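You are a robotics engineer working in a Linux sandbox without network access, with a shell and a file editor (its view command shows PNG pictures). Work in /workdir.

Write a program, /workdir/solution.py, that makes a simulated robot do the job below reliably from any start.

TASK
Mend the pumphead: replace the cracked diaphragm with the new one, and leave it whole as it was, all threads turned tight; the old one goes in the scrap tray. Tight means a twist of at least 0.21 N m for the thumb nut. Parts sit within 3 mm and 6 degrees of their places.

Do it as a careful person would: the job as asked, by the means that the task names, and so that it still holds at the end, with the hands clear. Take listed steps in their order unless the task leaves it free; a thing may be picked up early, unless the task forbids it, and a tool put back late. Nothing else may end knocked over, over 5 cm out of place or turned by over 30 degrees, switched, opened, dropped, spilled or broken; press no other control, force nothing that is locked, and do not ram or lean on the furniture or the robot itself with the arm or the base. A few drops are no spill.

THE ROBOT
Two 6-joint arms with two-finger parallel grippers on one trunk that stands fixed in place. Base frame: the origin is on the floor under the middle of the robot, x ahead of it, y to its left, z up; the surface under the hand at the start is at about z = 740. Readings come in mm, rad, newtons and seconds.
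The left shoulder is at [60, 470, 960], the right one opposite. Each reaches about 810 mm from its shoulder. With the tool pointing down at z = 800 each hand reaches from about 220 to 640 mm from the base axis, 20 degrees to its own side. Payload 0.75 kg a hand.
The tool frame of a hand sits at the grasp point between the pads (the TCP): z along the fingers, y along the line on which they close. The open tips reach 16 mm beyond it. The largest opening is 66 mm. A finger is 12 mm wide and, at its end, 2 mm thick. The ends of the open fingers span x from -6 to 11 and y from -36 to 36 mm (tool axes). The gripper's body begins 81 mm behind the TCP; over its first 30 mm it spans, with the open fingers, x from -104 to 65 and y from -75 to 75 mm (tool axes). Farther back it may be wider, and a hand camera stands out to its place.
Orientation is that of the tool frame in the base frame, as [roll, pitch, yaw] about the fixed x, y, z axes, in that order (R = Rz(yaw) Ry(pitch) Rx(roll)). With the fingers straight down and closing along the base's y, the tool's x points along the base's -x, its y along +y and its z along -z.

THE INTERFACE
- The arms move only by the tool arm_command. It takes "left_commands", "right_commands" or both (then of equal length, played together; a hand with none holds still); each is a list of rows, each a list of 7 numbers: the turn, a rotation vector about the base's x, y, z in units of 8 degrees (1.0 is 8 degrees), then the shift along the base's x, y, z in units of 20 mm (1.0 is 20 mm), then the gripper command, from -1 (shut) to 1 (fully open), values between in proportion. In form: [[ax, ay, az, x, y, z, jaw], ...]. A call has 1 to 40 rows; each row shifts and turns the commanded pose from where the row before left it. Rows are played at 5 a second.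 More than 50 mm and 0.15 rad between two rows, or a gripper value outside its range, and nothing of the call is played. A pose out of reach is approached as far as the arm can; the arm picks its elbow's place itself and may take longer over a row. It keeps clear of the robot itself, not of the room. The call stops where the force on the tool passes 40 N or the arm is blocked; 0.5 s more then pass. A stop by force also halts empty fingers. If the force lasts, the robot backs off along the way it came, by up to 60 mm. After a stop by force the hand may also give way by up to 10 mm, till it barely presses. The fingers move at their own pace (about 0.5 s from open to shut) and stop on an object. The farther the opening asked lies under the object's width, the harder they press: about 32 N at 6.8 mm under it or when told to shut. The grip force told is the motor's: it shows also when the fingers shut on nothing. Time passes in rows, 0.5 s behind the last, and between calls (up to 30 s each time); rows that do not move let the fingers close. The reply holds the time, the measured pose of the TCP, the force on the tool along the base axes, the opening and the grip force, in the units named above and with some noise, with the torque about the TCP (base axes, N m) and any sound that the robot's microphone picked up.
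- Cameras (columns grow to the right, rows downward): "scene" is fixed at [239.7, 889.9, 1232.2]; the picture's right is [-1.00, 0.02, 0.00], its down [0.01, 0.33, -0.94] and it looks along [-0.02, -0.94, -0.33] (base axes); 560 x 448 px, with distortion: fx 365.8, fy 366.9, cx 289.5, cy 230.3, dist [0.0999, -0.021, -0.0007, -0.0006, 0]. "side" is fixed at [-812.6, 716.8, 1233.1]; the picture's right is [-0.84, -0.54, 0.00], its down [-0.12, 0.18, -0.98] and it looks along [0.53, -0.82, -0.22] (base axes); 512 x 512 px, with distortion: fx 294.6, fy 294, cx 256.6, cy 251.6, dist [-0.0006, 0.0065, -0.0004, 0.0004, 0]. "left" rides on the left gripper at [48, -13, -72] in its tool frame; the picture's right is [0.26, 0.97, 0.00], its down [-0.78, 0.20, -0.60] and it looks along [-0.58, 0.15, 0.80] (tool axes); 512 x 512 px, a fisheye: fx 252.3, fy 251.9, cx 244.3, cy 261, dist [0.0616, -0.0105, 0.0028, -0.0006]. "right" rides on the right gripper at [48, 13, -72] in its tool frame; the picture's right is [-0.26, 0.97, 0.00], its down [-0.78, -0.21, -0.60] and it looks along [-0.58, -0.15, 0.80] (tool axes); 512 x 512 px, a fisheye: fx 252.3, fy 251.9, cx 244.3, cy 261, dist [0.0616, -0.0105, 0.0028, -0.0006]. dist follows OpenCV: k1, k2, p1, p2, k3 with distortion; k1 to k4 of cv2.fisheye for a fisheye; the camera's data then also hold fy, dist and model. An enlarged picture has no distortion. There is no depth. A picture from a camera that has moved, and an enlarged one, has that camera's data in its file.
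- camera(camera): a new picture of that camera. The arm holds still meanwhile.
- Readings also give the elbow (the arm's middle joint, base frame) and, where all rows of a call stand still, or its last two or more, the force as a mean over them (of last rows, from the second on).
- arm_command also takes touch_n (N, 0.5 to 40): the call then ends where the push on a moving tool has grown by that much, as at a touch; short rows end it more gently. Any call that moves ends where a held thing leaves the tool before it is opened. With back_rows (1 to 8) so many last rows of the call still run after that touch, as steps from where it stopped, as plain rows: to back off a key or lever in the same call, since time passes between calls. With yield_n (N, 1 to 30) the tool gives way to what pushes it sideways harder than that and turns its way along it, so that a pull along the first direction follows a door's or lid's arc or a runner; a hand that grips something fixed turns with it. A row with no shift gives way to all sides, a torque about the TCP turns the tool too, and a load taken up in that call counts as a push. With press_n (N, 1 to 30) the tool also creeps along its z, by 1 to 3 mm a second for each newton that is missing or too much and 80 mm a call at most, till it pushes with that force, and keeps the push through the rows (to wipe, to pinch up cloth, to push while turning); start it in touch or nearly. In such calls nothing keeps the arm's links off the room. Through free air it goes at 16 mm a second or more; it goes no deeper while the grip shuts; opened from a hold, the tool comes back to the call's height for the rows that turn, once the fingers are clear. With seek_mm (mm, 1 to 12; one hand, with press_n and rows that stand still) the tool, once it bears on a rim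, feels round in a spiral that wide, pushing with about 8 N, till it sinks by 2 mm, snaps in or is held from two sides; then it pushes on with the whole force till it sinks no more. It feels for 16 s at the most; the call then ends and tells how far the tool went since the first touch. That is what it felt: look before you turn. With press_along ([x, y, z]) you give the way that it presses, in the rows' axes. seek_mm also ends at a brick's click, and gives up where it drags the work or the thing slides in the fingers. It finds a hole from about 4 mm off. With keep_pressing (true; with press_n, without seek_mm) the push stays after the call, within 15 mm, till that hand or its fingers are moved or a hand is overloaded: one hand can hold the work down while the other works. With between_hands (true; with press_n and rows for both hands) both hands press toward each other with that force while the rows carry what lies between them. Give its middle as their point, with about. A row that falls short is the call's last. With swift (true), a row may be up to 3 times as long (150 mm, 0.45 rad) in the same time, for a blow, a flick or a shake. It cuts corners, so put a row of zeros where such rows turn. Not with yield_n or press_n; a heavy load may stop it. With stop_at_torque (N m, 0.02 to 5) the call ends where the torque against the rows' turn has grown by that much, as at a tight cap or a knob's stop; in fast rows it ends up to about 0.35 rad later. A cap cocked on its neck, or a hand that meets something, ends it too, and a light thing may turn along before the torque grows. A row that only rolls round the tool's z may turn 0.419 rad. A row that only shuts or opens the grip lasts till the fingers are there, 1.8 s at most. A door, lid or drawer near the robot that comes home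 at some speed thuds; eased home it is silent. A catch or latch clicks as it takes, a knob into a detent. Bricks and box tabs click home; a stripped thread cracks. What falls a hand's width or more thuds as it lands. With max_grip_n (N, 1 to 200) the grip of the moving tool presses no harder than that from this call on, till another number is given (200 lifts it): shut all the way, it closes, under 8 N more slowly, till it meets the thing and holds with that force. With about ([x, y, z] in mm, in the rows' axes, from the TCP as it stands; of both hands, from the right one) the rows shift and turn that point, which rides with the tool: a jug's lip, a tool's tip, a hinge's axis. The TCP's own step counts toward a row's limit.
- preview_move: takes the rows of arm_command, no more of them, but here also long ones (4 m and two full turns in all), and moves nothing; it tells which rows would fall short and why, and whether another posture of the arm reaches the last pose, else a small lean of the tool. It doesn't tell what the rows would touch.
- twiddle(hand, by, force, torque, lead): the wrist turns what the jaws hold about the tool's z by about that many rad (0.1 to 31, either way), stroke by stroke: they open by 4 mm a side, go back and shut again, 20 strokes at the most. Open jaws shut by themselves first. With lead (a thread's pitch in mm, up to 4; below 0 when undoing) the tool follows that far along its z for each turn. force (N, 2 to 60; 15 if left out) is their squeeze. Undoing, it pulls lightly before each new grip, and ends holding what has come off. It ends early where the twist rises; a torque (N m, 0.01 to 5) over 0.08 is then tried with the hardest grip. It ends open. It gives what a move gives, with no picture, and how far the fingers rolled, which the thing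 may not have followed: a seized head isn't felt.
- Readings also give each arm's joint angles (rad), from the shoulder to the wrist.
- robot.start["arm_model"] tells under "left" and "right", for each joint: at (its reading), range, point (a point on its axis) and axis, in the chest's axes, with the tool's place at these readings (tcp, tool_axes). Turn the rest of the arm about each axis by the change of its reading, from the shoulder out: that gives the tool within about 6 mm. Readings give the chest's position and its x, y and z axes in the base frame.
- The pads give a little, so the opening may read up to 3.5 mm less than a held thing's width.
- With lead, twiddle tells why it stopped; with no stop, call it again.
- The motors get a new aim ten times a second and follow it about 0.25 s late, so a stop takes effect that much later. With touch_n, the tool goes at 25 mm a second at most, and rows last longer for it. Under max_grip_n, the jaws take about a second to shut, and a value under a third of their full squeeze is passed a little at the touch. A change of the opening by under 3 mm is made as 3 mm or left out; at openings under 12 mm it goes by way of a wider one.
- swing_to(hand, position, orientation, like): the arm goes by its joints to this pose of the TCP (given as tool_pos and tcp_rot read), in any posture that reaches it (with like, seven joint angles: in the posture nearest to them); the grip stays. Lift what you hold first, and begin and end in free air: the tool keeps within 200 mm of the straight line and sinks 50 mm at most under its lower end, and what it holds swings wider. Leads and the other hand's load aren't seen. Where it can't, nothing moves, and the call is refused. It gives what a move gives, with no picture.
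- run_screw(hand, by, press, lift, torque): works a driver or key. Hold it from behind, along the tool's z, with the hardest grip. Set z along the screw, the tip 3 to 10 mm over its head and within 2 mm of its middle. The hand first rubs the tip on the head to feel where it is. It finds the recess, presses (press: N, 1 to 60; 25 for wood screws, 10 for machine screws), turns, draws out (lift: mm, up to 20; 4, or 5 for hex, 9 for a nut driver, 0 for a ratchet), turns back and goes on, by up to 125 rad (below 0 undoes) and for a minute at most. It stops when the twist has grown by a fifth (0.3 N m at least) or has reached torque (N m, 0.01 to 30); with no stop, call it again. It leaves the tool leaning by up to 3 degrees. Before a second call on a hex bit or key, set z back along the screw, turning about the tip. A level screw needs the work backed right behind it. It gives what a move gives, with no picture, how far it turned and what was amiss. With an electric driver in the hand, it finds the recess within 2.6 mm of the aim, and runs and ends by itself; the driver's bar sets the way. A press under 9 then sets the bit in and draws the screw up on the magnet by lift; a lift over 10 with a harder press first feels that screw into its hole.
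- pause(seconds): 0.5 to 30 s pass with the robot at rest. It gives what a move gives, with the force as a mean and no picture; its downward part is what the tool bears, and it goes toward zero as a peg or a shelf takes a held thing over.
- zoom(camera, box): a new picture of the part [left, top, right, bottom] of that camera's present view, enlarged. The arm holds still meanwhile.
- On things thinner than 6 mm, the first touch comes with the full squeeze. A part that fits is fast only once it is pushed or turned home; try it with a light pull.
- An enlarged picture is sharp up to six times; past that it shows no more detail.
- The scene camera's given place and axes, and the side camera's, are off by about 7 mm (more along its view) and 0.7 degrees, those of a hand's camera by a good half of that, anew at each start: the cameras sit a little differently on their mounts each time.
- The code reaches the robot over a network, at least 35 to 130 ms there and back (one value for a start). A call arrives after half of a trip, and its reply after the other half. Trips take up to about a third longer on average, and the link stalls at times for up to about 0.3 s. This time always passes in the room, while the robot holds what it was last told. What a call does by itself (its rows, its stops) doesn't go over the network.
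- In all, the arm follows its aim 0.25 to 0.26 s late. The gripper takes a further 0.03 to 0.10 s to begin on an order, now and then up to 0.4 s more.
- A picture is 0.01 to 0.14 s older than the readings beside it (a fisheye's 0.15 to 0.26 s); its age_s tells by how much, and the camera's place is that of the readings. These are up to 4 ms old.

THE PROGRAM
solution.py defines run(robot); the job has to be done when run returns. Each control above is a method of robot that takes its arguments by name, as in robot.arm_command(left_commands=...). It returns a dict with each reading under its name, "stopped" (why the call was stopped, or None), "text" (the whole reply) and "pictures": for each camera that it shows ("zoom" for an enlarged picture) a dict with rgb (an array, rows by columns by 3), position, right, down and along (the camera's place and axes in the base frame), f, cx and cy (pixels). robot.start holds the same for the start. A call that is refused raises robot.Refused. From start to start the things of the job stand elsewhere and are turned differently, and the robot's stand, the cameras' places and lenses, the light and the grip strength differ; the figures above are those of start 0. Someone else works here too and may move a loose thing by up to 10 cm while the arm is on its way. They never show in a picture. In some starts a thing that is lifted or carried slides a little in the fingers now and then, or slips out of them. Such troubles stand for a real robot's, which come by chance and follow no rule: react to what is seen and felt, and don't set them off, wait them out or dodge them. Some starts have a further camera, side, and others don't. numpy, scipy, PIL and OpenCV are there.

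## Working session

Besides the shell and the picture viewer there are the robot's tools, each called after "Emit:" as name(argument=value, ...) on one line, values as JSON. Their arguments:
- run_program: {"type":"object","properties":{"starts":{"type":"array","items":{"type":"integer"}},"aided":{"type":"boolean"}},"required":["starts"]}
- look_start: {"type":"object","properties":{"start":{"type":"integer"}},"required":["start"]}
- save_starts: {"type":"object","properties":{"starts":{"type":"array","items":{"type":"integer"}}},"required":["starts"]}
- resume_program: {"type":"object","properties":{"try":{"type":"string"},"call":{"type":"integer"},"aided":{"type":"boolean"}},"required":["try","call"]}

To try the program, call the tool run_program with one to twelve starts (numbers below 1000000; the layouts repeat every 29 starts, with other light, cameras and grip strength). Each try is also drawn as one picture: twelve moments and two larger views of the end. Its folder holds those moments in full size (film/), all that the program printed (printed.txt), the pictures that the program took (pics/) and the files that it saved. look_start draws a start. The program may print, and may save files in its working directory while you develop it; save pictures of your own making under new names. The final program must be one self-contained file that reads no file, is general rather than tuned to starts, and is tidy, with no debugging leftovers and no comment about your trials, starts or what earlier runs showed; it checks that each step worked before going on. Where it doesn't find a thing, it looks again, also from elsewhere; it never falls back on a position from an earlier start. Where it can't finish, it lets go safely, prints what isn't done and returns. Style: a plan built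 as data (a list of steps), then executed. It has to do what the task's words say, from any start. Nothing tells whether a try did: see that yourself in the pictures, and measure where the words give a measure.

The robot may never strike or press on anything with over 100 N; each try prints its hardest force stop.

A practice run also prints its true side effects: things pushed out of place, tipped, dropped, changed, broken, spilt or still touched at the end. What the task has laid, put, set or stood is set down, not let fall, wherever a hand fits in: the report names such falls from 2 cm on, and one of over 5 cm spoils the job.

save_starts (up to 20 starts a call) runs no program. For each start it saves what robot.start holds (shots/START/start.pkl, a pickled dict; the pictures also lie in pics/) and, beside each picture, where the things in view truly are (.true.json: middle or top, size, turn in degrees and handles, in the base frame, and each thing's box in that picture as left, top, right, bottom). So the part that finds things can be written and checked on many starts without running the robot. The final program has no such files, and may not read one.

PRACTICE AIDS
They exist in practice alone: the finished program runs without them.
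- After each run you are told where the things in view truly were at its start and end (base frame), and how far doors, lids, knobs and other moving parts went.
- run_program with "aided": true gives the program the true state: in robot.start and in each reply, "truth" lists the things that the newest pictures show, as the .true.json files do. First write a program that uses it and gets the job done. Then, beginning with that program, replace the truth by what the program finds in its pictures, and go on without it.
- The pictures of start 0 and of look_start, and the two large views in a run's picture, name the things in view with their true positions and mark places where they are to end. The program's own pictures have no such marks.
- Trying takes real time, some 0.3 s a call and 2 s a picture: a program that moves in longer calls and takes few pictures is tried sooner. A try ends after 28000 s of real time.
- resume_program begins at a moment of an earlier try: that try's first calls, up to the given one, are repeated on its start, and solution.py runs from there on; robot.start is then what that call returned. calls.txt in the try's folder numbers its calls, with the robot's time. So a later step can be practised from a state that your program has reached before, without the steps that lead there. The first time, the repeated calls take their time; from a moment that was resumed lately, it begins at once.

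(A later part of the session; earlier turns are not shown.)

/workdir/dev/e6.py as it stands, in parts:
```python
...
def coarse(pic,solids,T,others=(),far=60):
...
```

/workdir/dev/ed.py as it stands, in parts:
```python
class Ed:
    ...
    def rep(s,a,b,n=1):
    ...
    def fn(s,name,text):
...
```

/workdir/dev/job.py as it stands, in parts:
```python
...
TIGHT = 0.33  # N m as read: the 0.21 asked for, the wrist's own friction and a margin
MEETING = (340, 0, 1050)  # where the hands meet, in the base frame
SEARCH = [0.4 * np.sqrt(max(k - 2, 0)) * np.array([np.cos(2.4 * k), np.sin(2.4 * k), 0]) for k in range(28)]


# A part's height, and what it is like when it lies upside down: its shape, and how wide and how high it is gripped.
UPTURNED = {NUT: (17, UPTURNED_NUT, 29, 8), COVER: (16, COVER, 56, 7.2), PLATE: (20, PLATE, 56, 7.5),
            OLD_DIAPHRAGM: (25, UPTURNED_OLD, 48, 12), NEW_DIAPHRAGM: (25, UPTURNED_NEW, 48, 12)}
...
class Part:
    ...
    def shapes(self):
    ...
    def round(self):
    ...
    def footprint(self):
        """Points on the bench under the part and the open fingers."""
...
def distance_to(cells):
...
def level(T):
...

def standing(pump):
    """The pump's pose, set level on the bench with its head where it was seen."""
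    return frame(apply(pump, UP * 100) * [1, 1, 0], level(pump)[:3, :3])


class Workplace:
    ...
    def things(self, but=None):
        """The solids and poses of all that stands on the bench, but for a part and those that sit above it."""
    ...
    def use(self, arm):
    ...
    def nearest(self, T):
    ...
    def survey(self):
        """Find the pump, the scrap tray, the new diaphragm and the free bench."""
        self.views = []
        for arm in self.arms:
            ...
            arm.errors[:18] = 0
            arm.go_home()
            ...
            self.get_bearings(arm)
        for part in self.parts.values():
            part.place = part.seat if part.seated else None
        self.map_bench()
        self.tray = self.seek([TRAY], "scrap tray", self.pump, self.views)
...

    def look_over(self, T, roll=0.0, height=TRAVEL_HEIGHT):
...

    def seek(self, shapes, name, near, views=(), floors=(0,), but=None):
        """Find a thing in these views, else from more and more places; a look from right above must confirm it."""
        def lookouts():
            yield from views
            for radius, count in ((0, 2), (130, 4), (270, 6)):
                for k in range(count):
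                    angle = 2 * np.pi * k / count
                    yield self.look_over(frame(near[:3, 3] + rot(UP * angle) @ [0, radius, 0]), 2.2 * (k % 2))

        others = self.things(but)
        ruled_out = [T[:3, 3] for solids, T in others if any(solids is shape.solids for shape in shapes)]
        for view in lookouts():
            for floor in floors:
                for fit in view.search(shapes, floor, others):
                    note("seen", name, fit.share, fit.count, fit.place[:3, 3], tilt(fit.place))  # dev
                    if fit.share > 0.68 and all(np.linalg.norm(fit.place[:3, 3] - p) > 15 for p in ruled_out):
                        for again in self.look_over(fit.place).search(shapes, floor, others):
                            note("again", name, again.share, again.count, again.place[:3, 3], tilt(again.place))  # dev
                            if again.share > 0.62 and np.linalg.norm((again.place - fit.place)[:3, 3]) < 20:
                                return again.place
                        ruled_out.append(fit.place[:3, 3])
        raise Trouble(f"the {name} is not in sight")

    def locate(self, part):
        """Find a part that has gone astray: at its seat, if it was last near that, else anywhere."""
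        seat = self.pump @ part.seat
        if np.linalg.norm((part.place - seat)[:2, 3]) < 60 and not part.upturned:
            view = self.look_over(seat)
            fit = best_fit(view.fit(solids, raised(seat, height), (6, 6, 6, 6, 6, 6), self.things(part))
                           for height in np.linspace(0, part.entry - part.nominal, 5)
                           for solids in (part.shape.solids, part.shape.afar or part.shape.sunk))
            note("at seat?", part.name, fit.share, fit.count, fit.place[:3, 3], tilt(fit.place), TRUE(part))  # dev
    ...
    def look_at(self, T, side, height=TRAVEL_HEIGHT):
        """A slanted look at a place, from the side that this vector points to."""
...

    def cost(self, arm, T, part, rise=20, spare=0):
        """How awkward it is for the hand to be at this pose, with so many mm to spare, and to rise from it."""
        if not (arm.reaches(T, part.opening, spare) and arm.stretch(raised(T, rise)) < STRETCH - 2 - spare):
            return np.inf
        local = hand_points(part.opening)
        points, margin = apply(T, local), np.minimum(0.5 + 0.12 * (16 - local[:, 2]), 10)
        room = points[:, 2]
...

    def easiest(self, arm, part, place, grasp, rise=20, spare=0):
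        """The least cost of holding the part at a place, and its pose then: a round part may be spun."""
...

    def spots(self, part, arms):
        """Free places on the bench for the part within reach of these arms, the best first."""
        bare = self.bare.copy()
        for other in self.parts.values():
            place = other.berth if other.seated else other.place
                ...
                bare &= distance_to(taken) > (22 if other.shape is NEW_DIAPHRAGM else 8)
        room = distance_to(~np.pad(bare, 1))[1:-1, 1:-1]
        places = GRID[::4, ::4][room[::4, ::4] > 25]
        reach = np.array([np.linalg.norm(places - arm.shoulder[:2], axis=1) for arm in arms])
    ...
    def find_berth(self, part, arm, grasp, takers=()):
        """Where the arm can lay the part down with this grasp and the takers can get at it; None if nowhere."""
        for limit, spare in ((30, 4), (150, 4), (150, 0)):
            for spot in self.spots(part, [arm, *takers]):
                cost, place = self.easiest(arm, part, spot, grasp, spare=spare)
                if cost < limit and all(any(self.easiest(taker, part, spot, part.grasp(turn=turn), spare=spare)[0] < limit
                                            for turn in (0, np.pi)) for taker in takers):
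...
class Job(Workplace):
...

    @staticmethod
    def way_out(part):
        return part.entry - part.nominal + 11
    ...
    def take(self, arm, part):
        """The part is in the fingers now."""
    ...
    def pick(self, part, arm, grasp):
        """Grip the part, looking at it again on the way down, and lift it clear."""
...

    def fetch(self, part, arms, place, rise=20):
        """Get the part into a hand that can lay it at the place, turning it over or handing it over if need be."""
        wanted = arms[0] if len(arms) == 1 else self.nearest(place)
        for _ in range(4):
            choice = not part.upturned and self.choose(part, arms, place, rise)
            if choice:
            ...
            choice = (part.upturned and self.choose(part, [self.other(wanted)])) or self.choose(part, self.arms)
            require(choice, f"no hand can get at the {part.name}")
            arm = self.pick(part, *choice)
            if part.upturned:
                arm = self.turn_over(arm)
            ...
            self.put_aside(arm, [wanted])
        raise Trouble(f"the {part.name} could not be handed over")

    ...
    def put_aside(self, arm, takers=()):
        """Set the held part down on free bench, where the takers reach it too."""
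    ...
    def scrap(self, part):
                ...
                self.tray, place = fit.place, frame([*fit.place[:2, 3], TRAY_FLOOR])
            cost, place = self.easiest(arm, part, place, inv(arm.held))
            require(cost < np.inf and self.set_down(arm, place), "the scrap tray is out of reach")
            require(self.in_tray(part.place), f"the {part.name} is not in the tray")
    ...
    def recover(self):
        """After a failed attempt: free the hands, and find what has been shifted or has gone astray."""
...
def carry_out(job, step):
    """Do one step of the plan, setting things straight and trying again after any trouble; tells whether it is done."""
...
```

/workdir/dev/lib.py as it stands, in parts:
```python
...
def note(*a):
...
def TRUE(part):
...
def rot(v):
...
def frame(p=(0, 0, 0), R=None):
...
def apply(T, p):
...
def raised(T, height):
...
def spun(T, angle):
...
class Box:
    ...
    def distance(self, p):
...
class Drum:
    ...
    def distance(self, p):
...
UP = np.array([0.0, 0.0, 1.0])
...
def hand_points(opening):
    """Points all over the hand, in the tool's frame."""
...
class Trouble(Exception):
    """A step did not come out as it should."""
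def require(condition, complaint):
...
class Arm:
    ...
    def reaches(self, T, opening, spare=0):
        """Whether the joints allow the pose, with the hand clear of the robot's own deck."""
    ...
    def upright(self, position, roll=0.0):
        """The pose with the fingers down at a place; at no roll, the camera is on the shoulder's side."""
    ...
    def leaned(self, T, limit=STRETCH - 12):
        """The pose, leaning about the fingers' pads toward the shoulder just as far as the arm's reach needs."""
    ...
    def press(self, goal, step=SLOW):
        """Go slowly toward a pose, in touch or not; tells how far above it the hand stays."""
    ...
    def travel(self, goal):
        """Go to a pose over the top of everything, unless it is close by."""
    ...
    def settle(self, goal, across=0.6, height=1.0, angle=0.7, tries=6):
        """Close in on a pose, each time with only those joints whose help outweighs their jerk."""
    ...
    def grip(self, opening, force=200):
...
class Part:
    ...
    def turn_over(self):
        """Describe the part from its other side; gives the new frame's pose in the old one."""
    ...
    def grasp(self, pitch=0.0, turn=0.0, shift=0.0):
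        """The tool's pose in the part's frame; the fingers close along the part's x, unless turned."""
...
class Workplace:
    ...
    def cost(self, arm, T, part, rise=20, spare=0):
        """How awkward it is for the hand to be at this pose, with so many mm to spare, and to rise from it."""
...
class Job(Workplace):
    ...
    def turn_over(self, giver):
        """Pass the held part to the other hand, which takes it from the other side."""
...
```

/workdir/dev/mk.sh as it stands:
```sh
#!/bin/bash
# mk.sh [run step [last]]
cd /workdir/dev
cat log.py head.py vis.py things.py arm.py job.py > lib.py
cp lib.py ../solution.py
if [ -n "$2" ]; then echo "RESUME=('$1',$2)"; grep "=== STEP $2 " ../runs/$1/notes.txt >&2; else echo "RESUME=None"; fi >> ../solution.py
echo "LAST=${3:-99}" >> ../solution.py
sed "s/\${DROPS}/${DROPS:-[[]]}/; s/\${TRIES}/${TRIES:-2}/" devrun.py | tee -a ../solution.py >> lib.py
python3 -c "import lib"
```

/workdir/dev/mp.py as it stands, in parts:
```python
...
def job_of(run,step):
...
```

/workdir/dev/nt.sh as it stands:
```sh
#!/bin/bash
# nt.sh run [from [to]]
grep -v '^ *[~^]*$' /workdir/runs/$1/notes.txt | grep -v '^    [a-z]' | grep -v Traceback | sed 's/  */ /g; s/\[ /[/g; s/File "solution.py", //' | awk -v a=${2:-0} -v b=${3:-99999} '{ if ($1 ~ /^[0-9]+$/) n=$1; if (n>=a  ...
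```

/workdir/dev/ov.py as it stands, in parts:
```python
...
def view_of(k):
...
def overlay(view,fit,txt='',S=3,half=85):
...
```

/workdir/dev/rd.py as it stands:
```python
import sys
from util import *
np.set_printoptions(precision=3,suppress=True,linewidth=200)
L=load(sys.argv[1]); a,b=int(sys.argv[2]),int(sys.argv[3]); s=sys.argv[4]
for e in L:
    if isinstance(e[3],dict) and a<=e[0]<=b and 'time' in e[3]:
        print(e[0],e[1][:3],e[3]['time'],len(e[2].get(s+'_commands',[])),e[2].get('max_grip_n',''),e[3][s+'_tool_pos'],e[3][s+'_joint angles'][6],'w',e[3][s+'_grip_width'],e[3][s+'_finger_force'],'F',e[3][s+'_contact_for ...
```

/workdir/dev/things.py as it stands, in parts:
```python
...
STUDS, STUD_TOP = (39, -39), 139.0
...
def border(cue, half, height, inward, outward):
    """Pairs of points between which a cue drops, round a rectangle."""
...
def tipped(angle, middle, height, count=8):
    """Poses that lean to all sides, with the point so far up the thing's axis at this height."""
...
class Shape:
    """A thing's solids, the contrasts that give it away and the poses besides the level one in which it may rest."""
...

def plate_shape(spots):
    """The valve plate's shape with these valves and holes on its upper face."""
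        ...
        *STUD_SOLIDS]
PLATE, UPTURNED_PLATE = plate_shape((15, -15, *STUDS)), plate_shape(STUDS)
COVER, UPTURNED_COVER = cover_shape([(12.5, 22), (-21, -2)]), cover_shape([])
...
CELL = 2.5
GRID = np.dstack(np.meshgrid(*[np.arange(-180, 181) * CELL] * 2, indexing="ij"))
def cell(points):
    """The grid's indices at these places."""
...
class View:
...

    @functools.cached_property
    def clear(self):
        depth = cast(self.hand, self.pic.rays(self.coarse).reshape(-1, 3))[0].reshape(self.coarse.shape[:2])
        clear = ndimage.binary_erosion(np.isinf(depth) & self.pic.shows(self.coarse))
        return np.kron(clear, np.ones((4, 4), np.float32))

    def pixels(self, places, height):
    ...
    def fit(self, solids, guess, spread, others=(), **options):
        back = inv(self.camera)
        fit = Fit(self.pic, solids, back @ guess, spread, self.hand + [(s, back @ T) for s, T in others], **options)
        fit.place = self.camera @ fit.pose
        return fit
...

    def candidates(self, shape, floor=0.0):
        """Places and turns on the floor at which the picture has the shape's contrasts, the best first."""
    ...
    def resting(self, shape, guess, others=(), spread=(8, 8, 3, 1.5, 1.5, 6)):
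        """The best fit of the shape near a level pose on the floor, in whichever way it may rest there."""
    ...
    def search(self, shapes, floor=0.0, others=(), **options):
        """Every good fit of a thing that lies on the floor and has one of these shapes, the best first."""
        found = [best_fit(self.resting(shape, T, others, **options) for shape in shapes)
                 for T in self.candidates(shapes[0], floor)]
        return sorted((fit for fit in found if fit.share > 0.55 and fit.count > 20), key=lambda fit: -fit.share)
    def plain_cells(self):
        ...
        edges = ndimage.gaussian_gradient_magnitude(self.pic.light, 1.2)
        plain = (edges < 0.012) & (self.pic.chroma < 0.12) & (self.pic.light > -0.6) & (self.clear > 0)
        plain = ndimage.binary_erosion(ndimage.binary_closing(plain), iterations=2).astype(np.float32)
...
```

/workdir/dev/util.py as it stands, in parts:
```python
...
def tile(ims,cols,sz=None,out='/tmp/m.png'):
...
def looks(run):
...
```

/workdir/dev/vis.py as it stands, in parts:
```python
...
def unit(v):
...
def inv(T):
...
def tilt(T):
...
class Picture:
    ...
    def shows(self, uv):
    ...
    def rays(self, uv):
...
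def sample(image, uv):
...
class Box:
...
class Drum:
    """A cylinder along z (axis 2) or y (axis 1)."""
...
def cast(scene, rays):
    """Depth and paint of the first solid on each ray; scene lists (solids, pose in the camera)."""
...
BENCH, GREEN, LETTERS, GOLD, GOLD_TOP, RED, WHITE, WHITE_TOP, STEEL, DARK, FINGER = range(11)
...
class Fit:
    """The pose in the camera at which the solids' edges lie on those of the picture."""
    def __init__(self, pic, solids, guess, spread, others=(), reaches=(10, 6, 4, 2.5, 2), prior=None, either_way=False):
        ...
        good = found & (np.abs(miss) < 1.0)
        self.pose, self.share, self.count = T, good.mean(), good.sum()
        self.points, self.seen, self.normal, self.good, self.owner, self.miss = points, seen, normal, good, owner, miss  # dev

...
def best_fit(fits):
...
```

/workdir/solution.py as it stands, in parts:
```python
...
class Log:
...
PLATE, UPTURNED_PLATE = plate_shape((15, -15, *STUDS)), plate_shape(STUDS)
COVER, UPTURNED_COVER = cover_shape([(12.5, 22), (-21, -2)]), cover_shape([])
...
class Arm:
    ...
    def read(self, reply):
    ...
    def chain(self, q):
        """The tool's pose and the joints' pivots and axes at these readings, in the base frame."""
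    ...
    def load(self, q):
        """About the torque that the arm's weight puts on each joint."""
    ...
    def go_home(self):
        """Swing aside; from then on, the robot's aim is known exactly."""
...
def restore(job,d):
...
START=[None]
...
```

View /tmp/m.png

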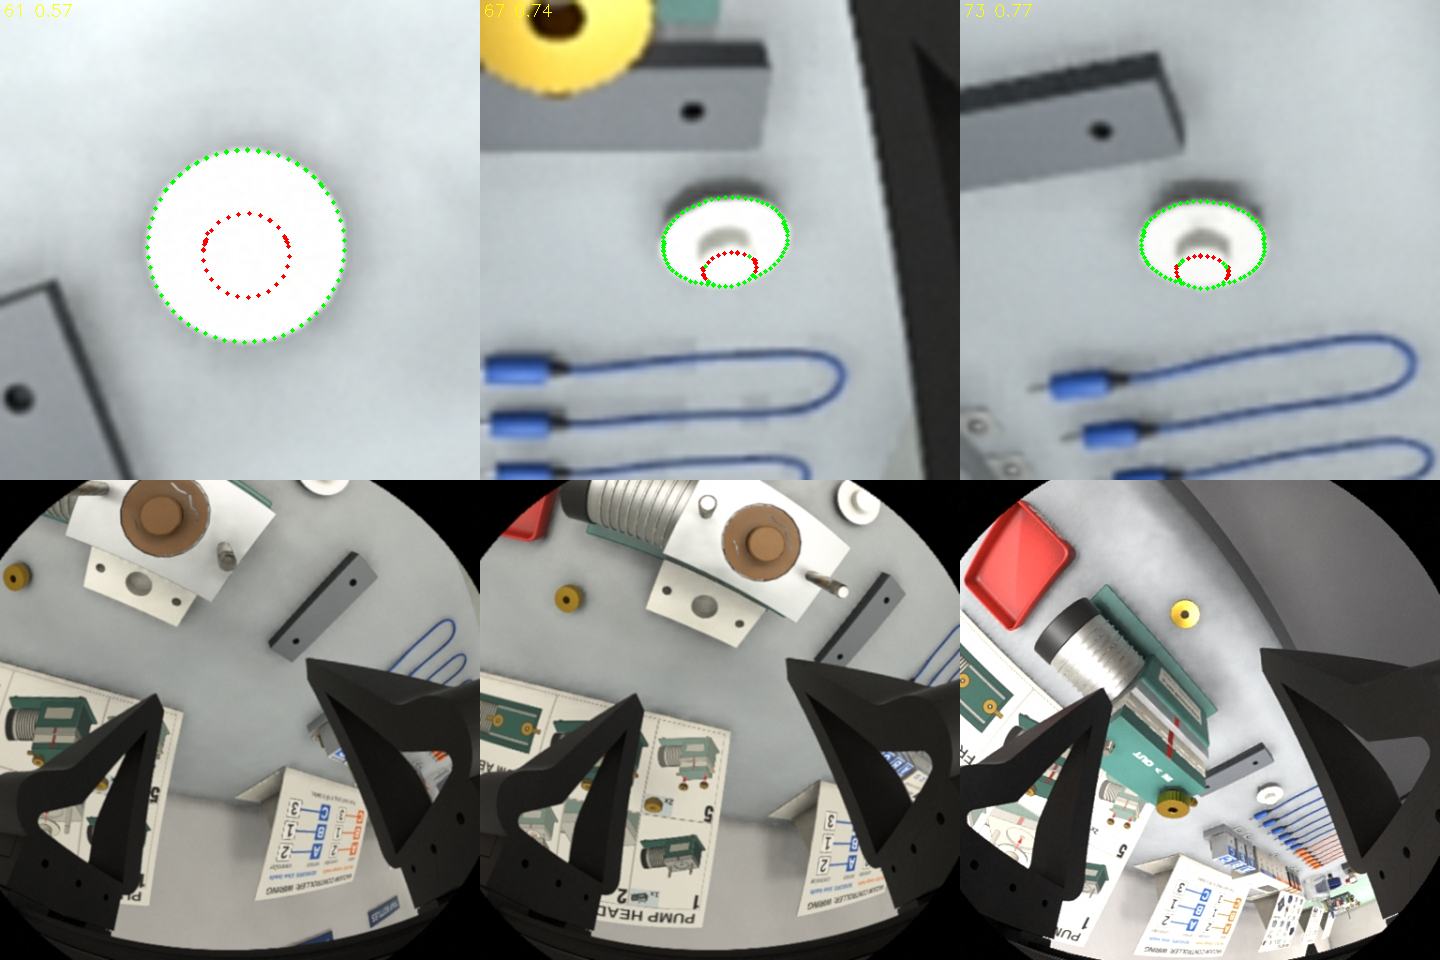

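```bash
cd /workdir/dev && W=190 ./nt.sh 028_start22 596 630 | grep -v "^ line" | sed 's/\[-106.*//' ; python3 t40.py 028_start22 617 626 right; python3 rd.py 028_start22 621 626 right
```

```text
598 sight head cover 0.81 129 [-0.04 -0.06 113.91] 0.14 true [0 1 122] y-90 t0
598 === STEP 10 screw on outer nut 945 38
598 choose outer nut 0.08 ('right', np.float64(0.0), np.float64(-0.04014567617559844))
602 sight outer nut 0.8 70 [-116.48 -279.58 -0.26] 1.8 true [-115 -279 8] y-151 t0 
605 sight outer nut 0.83 74 [-116.42 -279.6 -0.25] 1.38 true [-115 -279 8] y-151 t0 
616 held outer nut 0.83 0.88 57 [-0.13 0.16 0.55 -0.57 -0. 0. ] at [-114.84 -278.01 14.89] 0.79 true [-113 -277 23] y-151 t0 
621 held outer nut 0.86 0.86 55 at [-3.64 36.79 148.56] 4.92 true [-4 36 157] y40 t4 
622 over tip [-0.75 -0.87 6.53]
625 held outer nut 0.0 0.63 37 [0.08 6.84 3.19 -13.66 0.01 -0. ] at [1.29 40.74 136.21] 9.5 true [2 40 144] y42 t18 
625 stand [0. -0. 0.] [1.34 1.61 -1.29] [8.6, 8.2, 0.6]
629 held outer nut 0.09 0.87 53 [0.09 -3.72 1.34 12.38 0.01 0. ] at [-2.51 37.96 151. ] 4.06 true [-3 37 158] y40 t0 
 f"the {nut.name} sits badly in the fingers")
<run_path>.Trouble: the outer nut sits badly in the fingers
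<run_path>.Trouble: there is no room for the outer nut
<run_path>.Trouble: there is no room for the outer nut
<run_path>.Trouble: there is no room for the outer nut
<run_path>.Trouble: there is no room for the outer nut
<run_path>.Trouble: there is no room for the outer nut
305.85234999914593 300.0075999037358 199.82227103103418 [[-3.054 -1.815  0.035 -3.054 -1.833 -3.054]
 [ 3.054  1.222  3.107  3.054  2.199  3.054]] [ 0.     0.236  0.121 -2.44   0.348 -0.532]
617 arm 977.0 40 [0.772 0.764 0.826 0.053 1.403 2.674] read 576.1 true 575.7 lean 7.8 [ 97.897 300.882 162.17 ]
618 arm 978.4 4 [0.785 0.899 0.589 0.05  1.534 2.796] read 594.2 true 593.9 lean 6.1 [ 4.796 12.946  0.284]
619 arm 980.4 7 [0.781 0.907 0.626 0.052 1.5   2.801] read 591.9 true 591.7 lean 5.5 [  1.999   0.6   -13.268]
620 pau 981.5 1 [0.781 0.904 0.63  0.051 1.497 2.801] read 591.7 true 591.4 lean 5.6 [0 0 0]
622 arm 983.4 6 [0.782 0.921 0.612 0.045 1.495 2.8  ] read 592.8 true 592.5 lean 5.8 [  2.749   1.702 -13.215]
623 arm 985.8 9 [0.783 0.925 0.643 0.048 1.464 2.801] read 590.8 true 590.5 lean 5.5 [-0.998 -0.183 -1.314]
624 pau 986.9 1 [0.783 0.925 0.644 0.048 1.463 2.801] read 590.7 true 590.5 lean 5.5 [0 0 0]
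626 arm 990.9 10 [0.785 0.882 0.686 0.046 1.457 2.799] read 587.8 true 587.5 lean 6.0 [-3.8  -1.7   8.94]
622 arm 983.4 6  [477.8, -42.9, 906.9] -2.8 w 28.2 33.1 F [-8.8, -9.5, -2.2] [-0.1, 0.09, -0.02]
623 arm 985.8 9  [476.6, -41.8, 895.3] -2.801 w 28.9 30.9 F [8.9, 8.9, 1.1] [-0.1, 0.15, 0.03]
624 pau 986.9 0  [476.5, -41.8, 895.3] -2.801 w 28.9 30.6 F [8.6, 8.2, 0.6] [-0.13, 0.16, 0.03]
626 arm 990.9 10  [473.2, -44.7, 907.5] -2.798 w 28.3 29.9 F [2.1, 2.6, -0.6] [-0.15, 0.09, 0.01]
```

```bash
cd /workdir/dev && cat > t63.py <<'EOF'
from mp import *
run,step,name=sys.argv[1:4]
job=job_of(run,int(step)); part=job.parts[name]; part.seated=False
for p in job.parts.values():
    if not p.seated: p.place=None
def ok(T,leans,pitches):
    for lean,pitch,arm in itertools.product(leans,pitches,job.arms):
        if arm.distance(T)>740: continue
        g=frame(UP*part.grip_height,rot([0,np.radians(lean),0]))@frame(-UP*part.grip_height)@part.grasp(np.radians(pitch))
        g=raised(g,max(1.5-apply(g,hand_points(part.opening))[:,2].min(),0))
        for a in np.arange(24)*np.pi/12:
            if job.cost(arm,spun(T,a)@g,part)<np.inf: return True
for x in (100,85,70,60,-60,-70,-85,-100,-115,-130):
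    row=''
    for y in range(100,-200,-25):
        T=frame([x,y,0])
        row+=' .' if ok(T,[0],[0,9,-9,18,-18,28,-28]) else ' p' if ok(T,[0],[38,-38,48,-48]) else ' l' if ok(T,[8,-8,15,-15],[0,12,-12,24,-24]) else ' X'
    print(f'{x:5}',row,flush=True)
EOF
(python3 t63.py 028_start28 3 'motor-side nut' > /tmp/a.txt &  python3 t63.py 028_start27 3 'motor-side nut' > /tmp/b.txt; wait); paste /tmp/a.txt /tmp/b.txt; grep -n "DECK\|deck" *.py | grep -v "^lib\|^final" | cut -c1-160; ls /workdir/start0/pics
```

```text
  100  . . . . . . . . . . . .	  100  . . . . p X . . . . . .
   85  . . . . . p . . . . . .	   85  . . . p X X l . . . . .
   70  . . . . p l . . . . . .	   70  . . . X X X X l . . . .
   60  . . . l X l l . . . . .	   60  . . . X X X l l l . . .
  -60  . . X X X X X X X l . .	  -60  . . . . . . . . . . . .
  -70  . . X X X X X X l . . .	  -70  . . . . . . . . . . . .
  -85  . p X X X X X X l . . .	  -85  . . . . . . . . . . . .
 -100  . p X X X X X l . . . .	 -100  . . . . . . . . . . . .
 -115  . . . . . . . . . . . .	 -115  . . . . . . . . . . . .
 -130  . l l l l l l l . . . .	 -130  . . . . . . . . . . . .
arm.py:7:DECK_FRONT, DECK_TOP = 188.0, 858.0
arm.py:140:        """Whether the joints allow the pose, with the hand clear of the robot's own deck."""
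arm.py:145:        return not ((x < DECK_FRONT + spare) & (z < DECK_TOP)).any() and (np.abs(q - self.limits.mean(1))
000_left.json
000_left.png
000_right.json
000_right.png
000_scene.json
000_scene.png
000_side.json
000_side.png
```

View /workdir/start0/pics/000_scene.png

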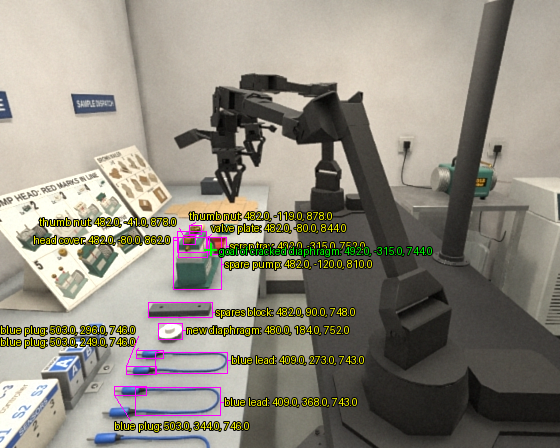

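```bash
cd /workdir/dev && cat > /tmp/p6.py <<'EOF'
import sys; sys.path.insert(0,'/workdir/dev')
from ed import Ed
with Ed('vis.py') as e:
    e.rep('''        self.pose, self.share, self.count = T, good.mean(), good.sum()
''','''        burnt_out = ~good & (sample(pic.rgb, np.stack([uv - 2 * normal, uv + 2 * normal], 1)) > 247).all((1, 2))
        self.pose, self.share, self.count = T, good.mean() / (1 - 0.7 * burnt_out.mean()), good.sum()
''')
with Ed('things.py') as e:
    e.fn('plate_shape','''
def plate_shape(valves, recesses):
    """The valve plate's shape with these valves and recesses along its upper face."""
    mark = Box(RED, (-28.2, -28), (-3, 3), (0.5, 19.5))
    holes = [*((DARK, y, 9.5) for y in valves), *((STEEL, y, 12) for y in recesses), *((DARK, y, 4.5) for y in STUDS)]
    return Shape([Box(WHITE, (-28, 28), (-52, 52), (0, 20)), mark, *[Drum(GOLD, (0, y), 8, (20, 20.2)) for y in valves]],
                 border(3, (28, 52), 16, 10, 14), 12, tipped(0.3, 10, 20, 4),
                 afar=[Box(STEEL, (-28, 28), (-52, 52), (0, 19.9)), Box(WHITE_TOP, (-28, 28), (-52, 52), (19.9, 20), False),
                       mark, *[Drum(paint, (0, y), radius, (20, 20.1)) for paint, y, radius in holes]])
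''')
    e.rep("plate_shape((15, -15, *STUDS)), plate_shape(STUDS)","plate_shape((15, -15), ()), plate_shape((), (0,))")
    e.rep('''    @functools.cached_property
    def clear(self):
        depth = cast(self.hand, self.pic.rays(self.coarse).reshape(-1, 3))[0].reshape(self.coarse.shape[:2])
        clear = ndimage.binary_erosion(np.isinf(depth) & self.pic.shows(self.coarse))
        return np.kron(clear, np.ones((4, 4), np.float32))
''','''    def scene(self, things):
        return self.hand + [(solids, inv(self.camera) @ T) for solids, T in things]

    def range(self, others=()):
        """How far each pixel sees before the hand or one of these things is in its way."""
        depth = cast(self.scene(others), self.pic.rays(self.coarse).reshape(-1, 3))[0].reshape(self.coarse.shape[:2])
        depth = ndimage.minimum_filter(np.minimum(depth, 1000) * self.pic.shows(self.coarse), 3)
        return np.kron(depth, np.ones((4, 4))).astype(np.float32)
''')
    e.rep('''        back = inv(self.camera)
        fit = Fit(self.pic, solids, back @ guess, spread, self.hand + [(s, back @ T) for s, T in others], **options)
''','''        fit = Fit(self.pic, solids, inv(self.camera) @ guess, spread, self.scene(others), **options)
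''')
    e.fn('candidates','''
    def candidates(self, shape, floor, others):
        """Places and turns on the floor at which the picture has the shape's contrasts, the best first."""
        grid, maps, seen_range = GRID + self.camera[:2, 3], {}, self.range(others)
        for cue, height in {pair[:2] for pair in shape.contrasts}:
            uv = self.pixels(grid, floor + height)
            distance = np.hypot(np.linalg.norm(GRID, axis=2), self.camera[2, 3] - floor - height)
            values = sample(self.pic.cues[..., cue], uv) * (12 if cue == 3 else 1.3)
            values[sample(seen_range, uv) < distance] = np.nan
            maps[cue, height] = np.pad(values, 45, constant_values=np.nan)
        scores, turns = [], [rot(UP * np.pi * k / shape.turns) for k in range(shape.turns)]
        for R in turns:
            total = 0
            for cue, height, *pair in shape.contrasts:
                inner, outer = (maps[cue, height][i:i + len(grid), j:j + len(grid)]
                                for i, j in np.rint(np.array(pair) @ R[:2, :2].T / CELL).astype(int) + 45)
                total = total + np.nan_to_num(np.clip(inner - outer, -1, 1), nan=0.15)
            scores.append(cv2.GaussianBlur(total / len(shape.contrasts), (0, 0), 1))
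        best, turn = np.max(scores, 0), np.argmax(scores, 0)
        peaks = sorted(zip(*np.nonzero((best == ndimage.maximum_filter(best, 15)) & (best > 0.5))), key=lambda p: -best[p])
        return [frame([*grid[p], floor], turns[turn[p]]) for p in peaks[:8]]
''')
    e.rep("self.candidates(shapes[0], floor)]","self.candidates(shapes[0], floor, others)]")
    e.rep("(self.clear > 0)","(self.range() > 200)")
with Ed('job.py') as e:
    e.fn('seek','''
    def seek(self, shapes, name, near, views=(), floors=(0,), but=None):
        """Find a thing in these views, else from more and more places; a second look must confirm it."""
        def lookouts():
            yield from views
            for radius, count in ((0, 2), (130, 4), (270, 6)):
                for k in range(count):
                    angle = 2 * np.pi * k / count
                    yield self.look_over(frame(near[:3, 3] + rot(UP * angle) @ [0, radius, 0]), 2.2 * (k % 2))

        def second_looks(T):
            yield self.look_over(T)
            yield self.look_at(T, rot(UP * 0.7) @ unit((T - self.pump)[:3, 3] * [1, 1, 0]) * 90)

        others = self.things(but)
        ruled_out = [T[:3, 3] for solids, T in others if any(solids is shape.solids for shape in shapes)]
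        for view in lookouts():
            for floor, fit in [(floor, fit) for floor in floors for fit in view.search(shapes, floor, others)]:
                middle = apply(fit.place, UP * 10)
                note("seen", name, fit.share, fit.count, middle, tilt(fit.place), self.heights[cell(middle)])  # dev
                if (fit.share > 0.68 and self.heights[cell(middle)] < 170
                        and all(np.linalg.norm(middle - p) > 20 for p in ruled_out)):
                    guess = frame([*middle[:2], floor], level(fit.place)[:3, :3])
                    for second in second_looks(guess):
                        again = best_fit(second.resting(shape, guess, others) for shape in shapes)
                        note("again", name, again.share, again.count, apply(again.place, UP * 10), tilt(again.place))  # dev
                        if again.share > 0.65 and again.count > 40 and np.linalg.norm(apply(again.place, UP * 10) - middle) < 15:
                            return again.place
                    ruled_out.append(middle)
        raise Trouble(f"the {name} is not in sight")
''')
    e.rep('''    def spots(self, part, arms):
        """Free places on the bench for the part within reach of these arms, the best first."""
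        bare = self.bare.copy()
''','''    def free_cells(self, part):
        """The bare bench, less what the other parts take or will take."""
        bare = self.bare.copy()
''')
    e.rep('''        room = distance_to(~np.pad(bare, 1))[1:-1, 1:-1]
''','''        return bare

    def spots(self, part, arms):
        """Free places on the bench for the part within reach of these arms, the best first."""
        room = distance_to(~np.pad(self.free_cells(part), 1))[1:-1, 1:-1]
''')
    e.rep('''        for limit, spare in ((30, 4), (150, 4), (150, 0)):
            for spot in self.spots(part, [arm, *takers]):
                cost, place = self.easiest(arm, part, spot, grasp, spare=spare)
''','''        for limit, spare in ((30, 4), (150, 4), (150, 0)):
            for spot in self.spots(part, [arm, *takers]):
                cost, place = self.easiest(arm, part, raised(spot, overhang(grasp)), grasp, spare=spare)
''')
    e.rep('''def standing(pump):''','''def overhang(grasp):
    """How high over the floor the fingertips keep a part that has slid up between them."""
    return max(1.5 - apply(grasp, hand_points(66))[:, 2].min(), 0)


def standing(pump):''')
    e.rep("            cost, place = self.easiest(arm, part, place, inv(arm.held))\n","            cost, place = self.easiest(arm, part, raised(place, overhang(inv(arm.held))), inv(arm.held))\n")
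    e.rep('''    def fetch(self, part, arms, place, rise=20):
        """Get the part into a hand that can lay it at the place, turning it over or handing it over if need be."""
        wanted = arms[0] if len(arms) == 1 else self.nearest(place)
        for _ in range(4):
''','''    def slides(self, part):
        """Straight ways over the bench that bring the part to where it can be gripped, the shortest first."""
        free, middle = self.free_cells(part), apply(part.place, UP * part.height / 2)
        flat = frame(middle * [1, 1, 0], level(part.place)[:3, :3])
        points = apply(flat, np.insert(part.footprint(), 2, 0, axis=1))
        for length, k in itertools.product((35, 60, 90, 125, 170), range(16)):
            way = length * spun(self.pump, k * np.pi / 8)[:3, 0]
            shares = [free[cell(points + t * way)].mean() for t in np.linspace(0, 1, 9)]
            if min(shares) > shares[0] - 0.12 and shares[-1] > 0.85:
                if any(self.easiest(arm, part, frame(way) @ flat, part.grasp(turn=turn), spare=6)[0] < 100
                       for arm in self.arms for turn in (0, np.pi)):
                    yield way

    def fingertips_on(self, part, way):
        """The arm and the pose with which the shut fingers can bear on the part all along a way; None if there's none."""
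        above = apply(part.place, UP * part.height / 2) + UP * 100
        top = above - UP * cast([(part.shape.solids, frame(-above) @ part.place)], -UP[None])[0]
        for lean in np.radians([0, 14, 27, 40]):
            options = []
            for arm, toward, roll in itertools.product(self.arms, range(8 if lean else 1), np.linspace(-2.8, 2.8, 17)):
                R = rot(rot(UP * toward * np.pi / 4) @ [lean, 0, 0]) @ arm.upright(top, roll)[:3, :3]
                T = frame(top, R) @ frame(-FINGERTIPS)
                if self.cost(arm, T, part, opening=0) < 100:
                    options.append((max(self.cost(arm, frame(t * way) @ T, part, opening=0) for t in (0, 0.3, 0.6, 1)), arm, T))
            if any(cost < 100 for cost, _, _ in options):
                return min(options, key=lambda option: option[0])[1:]
        return None

    def drag_out(self, part):
        """Slide a part that no hand can grip out of its corner."""
        choices = ((way, self.fingertips_on(part, way)) for way in itertools.islice(self.slides(part), 6))
        way, choice = next((option for option in choices if option[1]), (None, None))
        if not choice:
            self.forget_berths()
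            raise Trouble(f"no hand can get at the {part.name}")
        arm, T = choice
        note("drag", part.name, arm.side, way, T[:3, 3], tilt(-T), TRUE(part))  # dev
        self.use(arm).travel(arm.leaned(raised(T, 30)))
        arm.grip(0)
        arm.settle(raised(T, 8), across=1.5, height=2, angle=2)
        part.astray = True
        for shift in (-4 * UP, way - 4 * UP, way + 25 * UP):
            arm.press(frame(shift) @ T, step=2.5)
            note("dragging", (arm.pose - T)[:3, 3], arm.force, TRUE(part))  # dev
        part.place = frame(way) @ part.place
        self.locate(part)

    def fetch(self, part, arms, place, rise=20):
        """Get the part into a hand that can lay it at the place; slide it out, turn it or hand it over if need be."""
        wanted = arms[0] if len(arms) == 1 else self.nearest(place)
        for _ in range(5):
''')
    e.rep('''            require(choice, f"no hand can get at the {part.name}")
            arm = self.pick(part, *choice)
            if part.upturned:''','''            if not choice:
                self.drag_out(part)
                continue
            arm = self.pick(part, *choice)
            if part.upturned:''')
    e.rep('''could not be handed over''','''could not be got hold of''')
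    e.rep('''            for part in self.parts.values():
                part.berth = None
            raise Trouble(f"there is no room''','''            self.forget_berths()
            raise Trouble(f"there is no room''')
    e.rep('''    @staticmethod
    def way_out(part):''','''    def forget_berths(self):
        for part in self.parts.values():
            part.berth = None

    @staticmethod
    def way_out(part):''')
    e.rep('''    def cost(self, arm, T, part, rise=20, spare=0):
        """How awkward it is for the hand to be at this pose, with so many mm to spare, and to rise from it."""
        if not (arm.reaches(T, part.opening, spare) and''','''    def cost(self, arm, T, part, rise=20, spare=0, opening=None):
        """How awkward it is for the hand to be at this pose, with so many mm to spare, and to rise from it."""
        opening = part.opening if opening is None else opening
        if not (arm.reaches(T, opening, spare) and''')
    e.rep("        local = hand_points(part.opening)\n","        local = hand_points(opening)\n")
    e.rep('''MEETING = ''','''FINGERTIPS = np.array([3.9, 0, 16])  # in the tool's frame
MEETING = ''')
EOF
python3 /tmp/p6.py && TRIES=6 ./mk.sh && cat > t64.py <<'EOF'
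from ov import *
from mp import job_of
import time
job=job_of('028_start19',5); p=job.parts['valve plate']; p.seated=False
L,K=looks('028_start19'); ims=[]
for k in K:
    if 369<=k[0]<=396:
        t0=time.time(); v=view_of(k); fs=v.search(p.shapes,0,job.things(p)); print(k[0],round(time.time()-t0,1),[(round(f.share,2),int(f.count),f.place[:3,3].round(),round(tilt(f.place))) for f in fs],end=' | ')
        for s in p.shapes:
            f=v.resting(s,frame([70,-3,0]),job.things(p)); print(round(f.share,2),f.count,end=' ')
        print()
        if len(ims)<3 and f.count>60: ims.append(overlay(v,f,str(k[0]),S=3,half=80))
tile(ims,3,480)
EOF
python3 t64.py; cat mke.sh e12.py
```

```text
369 4.5 [] | 0.74 111 0.74 111 
372 4.5 [] | 0.59 123 0.59 123 
375 4.3 [(np.float64(0.7), 103, array([67., -2.,  7.]), 13)] | 0.7 103 0.7 103 
378 4.3 [(np.float64(0.71), 114, array([67., -3.,  7.]), 13)] | 0.71 114 0.71 114 
381 4.4 [] | 0.59 22 0.59 22 
384 4.4 [] | 0.0 0 0.0 0 
387 4.2 [] | 0.67 172 0.67 172 
392 4.2 [] | 0.0 0 0.0 0 
#!/bin/bash
cd /workdir/dev; cat log.py head.py vis.py things.py arm.py job.py $1 > ../solution.py
def run(robot):
    robot=Log(robot); ORIGIN[0]=np.r_[truth('head cover')[0][0][:2],740]
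    job=Job(robot); job.survey(); job.share_out()
    def photo(part):
        for off,roll,h in ((0,0,192),(60,1.5,192),(-60,-1.5,192)):
            job.look_over(frame([0,off,0])@part.place,roll,h); note('PHOTO',part.name,part.upturned,TRUE(part))
    def twice(part):
        for k in range(2):
            try:
                job.turn_over(part); photo(part)
            except job.troubles as t:
                note(traceback.format_exc(-4)); print(part.name,k,t); job.free_hands()
    P=list(job.parts.values())
    twice(P[5])
    for k in (2,3,4,5):
        if not carry_out(job,PLAN[k]): return
        if k>2: twice(P[k-2])
```

View /tmp/m.png

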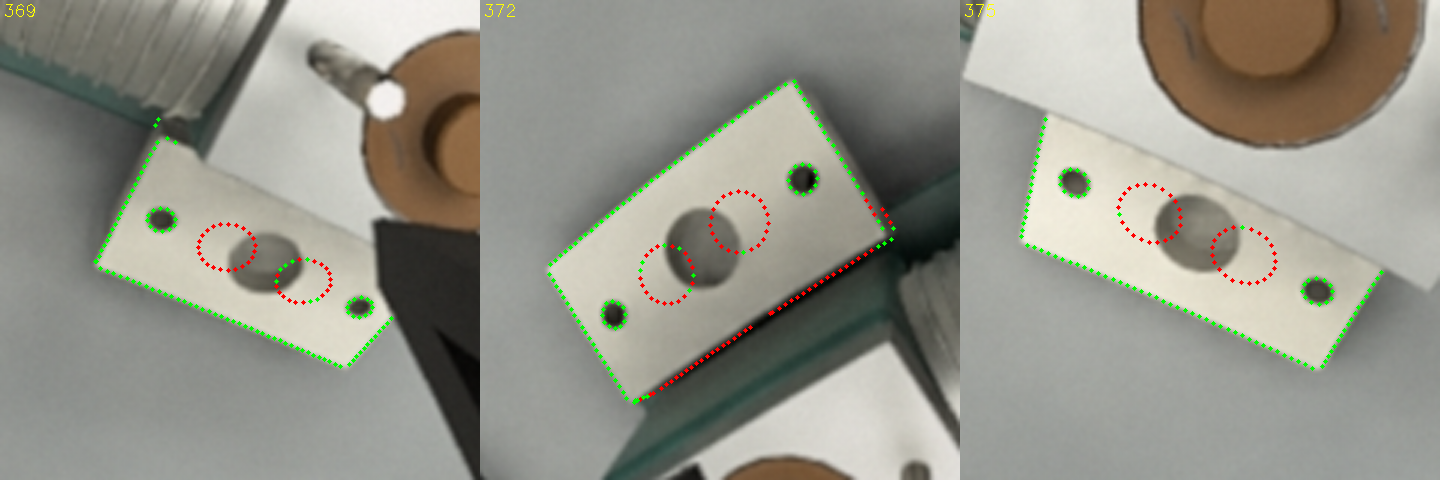

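```bash
cd /workdir/dev && python3 - <<'EOF'
from ed import Ed
with Ed('job.py') as e:
    e.rep('''COVER: (16, COVER, 56, 7.2), PLATE: (20, PLATE, 56, 7.5),''','''COVER: (16, UPTURNED_COVER, 56, 7.2), PLATE: (20, UPTURNED_PLATE, 56, 7.5),''')
    e.rep("for k in range(28)]\n\n\n","for k in range(28)]\n\n")
EOF
TRIES=6 ./mk.sh; python3 t64.py
cat > e13.py <<'EOF'
SRC='028_start19'; STEP=5; NAME='valve plate'; NEAR=[20,-10,170]
def run(robot):
    robot=Log(robot); state=pickle.load(open(f'/workdir/runs/{SRC}/state{STEP}.pkl','rb')); now=robot.start; robot.start=state['start']
    START[0]=state['start']; job=Job(robot); restore(job,state)
    for a in job.arms: a.read(now); a.aim=a.chain(a.q)[0]; a.at_home=False; a.jaw=1.0
    for a in job.arms: a.go_home()
    p=job.parts[NAME]; p.seated=False; p.astray=True; p.place=frame(NEAR); job.recover()
    def get(job,part):
        arm=job.fetch(part,[part.arm],part.seat,job.way_out(part)); job.put_aside(arm,[arm])
    print(carry_out(job,('get',get,NAME)))
EOF
cat > mke.sh <<'EOF'
#!/bin/bash
cd /workdir/dev; ./mk.sh; cat $1 >> ../solution.py
EOF
TRIES=3 ./mke.sh e13.py; sed -n 364,367p ../runs/028_start19/calls.txt | cut -c1-100
```

```text
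369 4.9 [] | 0.74 111 0.99 132 
372 4.3 [(np.float64(0.59), 111, array([70., -0.,  1.]), 8)] | 0.59 123 0.74 142 
375 4.5 [(np.float64(0.98), 128, array([67., -2.,  7.]), 13)] | 0.7 103 0.98 129 
378 4.7 [(np.float64(0.95), 138, array([67., -3.,  7.]), 13)] | 0.71 114 0.93 137 
381 4.7 [] | 0.59 22 0.93 27 
384 4.4 [] | 0.0 0 0.0 0 
387 4.9 [(np.float64(0.8), 193, array([67., -3.,  9.]), 17)] | 0.67 172 0.8 193 
392 4.6 [] | 0.0 0 0.0 0 
364 600.4 s arm_command
365 601.5 s pause
366 601.5 s camera
367 605.0 s arm_command
```

Emit:
resume_program(try="028_start19", call=366, aided=true)

```text
start 19: the program ran to its end; ended at 693 s after 46 calls; force stops 0; side effects: none; picture: runs/029_start19/film.png
truly, at the start (base frame, mm): new diaphragm middle [327.0, -7.0, 752.0], turned 133.0 degrees; valve plate middle [432.0, -80.0, 844.0], turned -90.0 degrees; head cover middle [432.0, -80.0, 862.0], turned -90.0 degrees; thumb nut middle [432.0, -41.0, 878.0], turned -90.0 degrees; thumb nut middle [432.0, -119.0, 878.0], turned -90.0 degrees; scrap tray top [442.0, -315.0, 744.0], turned 90.0 degrees; scrap tray middle [442.0, -315.0, 752.0], turned -90.0 degrees; cold pack middle [402.0, -490.0, 748.0], turned -95.0 degrees; sample case middle [512.0, -490.0, 749.0], turned -86.0 degrees; spare pump middle [432.0, -120.0, 810.0], turned -90.0 degrees; spares block middle [432.0, 90.0, 748.0], turned -90.0 degrees; brown mailer left inner wall middle [419.0, -606.0, 741.0], turned to 0.0 degrees (shut 90.0, open 0.0); brown mailer left wall top middle [419.0, -640.0, 741.0], turned to 0.0 degrees (shut 90.0, open 0.0); blue lead middle [359.0, 273.0, 743.0]; blue plug middle [453.0, 249.0, 746.0], turned 90.0 degrees; brown mailer left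 outer wall middle [419.0, -675.0, 741.0], turned to -0.0 degrees (shut 90.0, open 0.0)
truly, at the end (base frame, mm): new diaphragm middle [327.0, -7.0, 752.0], turned 133.0 degrees; valve plate middle [502.0, -83.0, 756.0], turned -89.0 degrees; head cover middle [312.0, -170.0, 748.0], turned -90.0 degrees; thumb nut middle [322.0, -299.0, 748.0], turned 167.0 degrees; thumb nut middle [553.0, -220.0, 748.0], turned 166.0 degrees; cracked diaphragm middle [432.0, -80.0, 833.0], turned -90.0 degrees; scrap tray top [442.0, -315.0, 744.0], turned 90.0 degrees; spare pump middle [432.0, -120.0, 810.0], turned -90.0 degrees; blue lead middle [359.0, 368.0, 743.0]; blue plug middle [453.0, 391.0, 746.0], turned 90.0 degrees; blue plug middle [453.0, 438.0, 746.0], turned 90.0 degrees; spares block middle [432.0, 90.0, 748.0], turned -90.0 degrees; blue plug middle [453.0, 344.0, 746.0], turned 90.0 degrees; blue lead middle [359.0, 273.0, 743.0]; blue plug middle [453.0, 296.0, 746.0], turned 90.0 degrees; blue plug middle [453.0, 249.0, 746.0], turned 90.0 degrees
truly, parts that move: brown mailer left inner wall turns from 90 (shut) to 0 (open) degrees: 0 at the start, 0 to 0 on the way, 0 at the end; brown mailer left wall top turns from 90 (shut) to 0 (open) degrees: 0 at the start, 0 to 0 on the way, 0 at the end; brown mailer left outer wall turns from 90 (shut) to 0 (open) degrees: -0 at the start, -0 to -0 on the way, -0 at the end; brown mailer left front ear turns from 90 (shut) to 0 (open) degrees: -0 at the start, -0 to -0 on the way, -0 at the end
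Trouble while trying to get the valve plate: no hand can get at the valve plate.
Trouble while trying to get the valve plate: no hand can get at the valve plate.
Trouble while trying to get the valve plate: no hand can get at the valve plate.
False
```

```bash
cd /workdir/dev && W=170 ./nt.sh 029_start19 0 34 | grep -v "^ line"; cat > t65.py <<'EOF'
from mp import *
job=job_of('028_start19',5); p=job.parts['valve plate']; p.seated=False; p.turn_over(); p.place=frame([67,-3,7],rot([0,np.radians(13),0]))
import time; t0=time.time()
for way in itertools.islice(job.slides(p),8):
    c=job.fingertips_on(p,way); print(way,c and (c[0].side,tilt(-c[1]),c[1][:3,3]),round(time.time()-t0))
job=job_of('028_start28',3); p=job.parts['motor-side nut']; print(p.place[:3,3])
for way in itertools.islice(job.slides(p),6):
    c=job.fingertips_on(p,way); print(way,c and (c[0].side,tilt(-c[1]),c[1][:3,3]),round(time.time()-t0))
EOF
python3 t65.py
```

```text
9 check pump 0.76 151 [-0.37 -0.13 2.39 1.38 0.67 0.13]
12 at seat? valve plate 0.23 40 [2.91 -2.44 117.78] 3.57 true [70 -3 16] y-89 t166
15 seen valve plate 0.99 129 [69.2 -2.86 17.72] 13.53 0.0
18 again valve plate 0.94 154 [69.22 -2.52 17.52] 12.25
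31 examine valve plate False [(185, 14), (198, 14), (290, 14), (304, 14)] true [70 -3 16] y-89 t166
31 choose valve plate inf None
31 choose valve plate inf None
<run_path>.Trouble: no hand can get at the valve plate
[-90.97 -62.65  -2.96]
[  -0. -125.    0.] None 2
[  -0. -170.    0.] None 3
```

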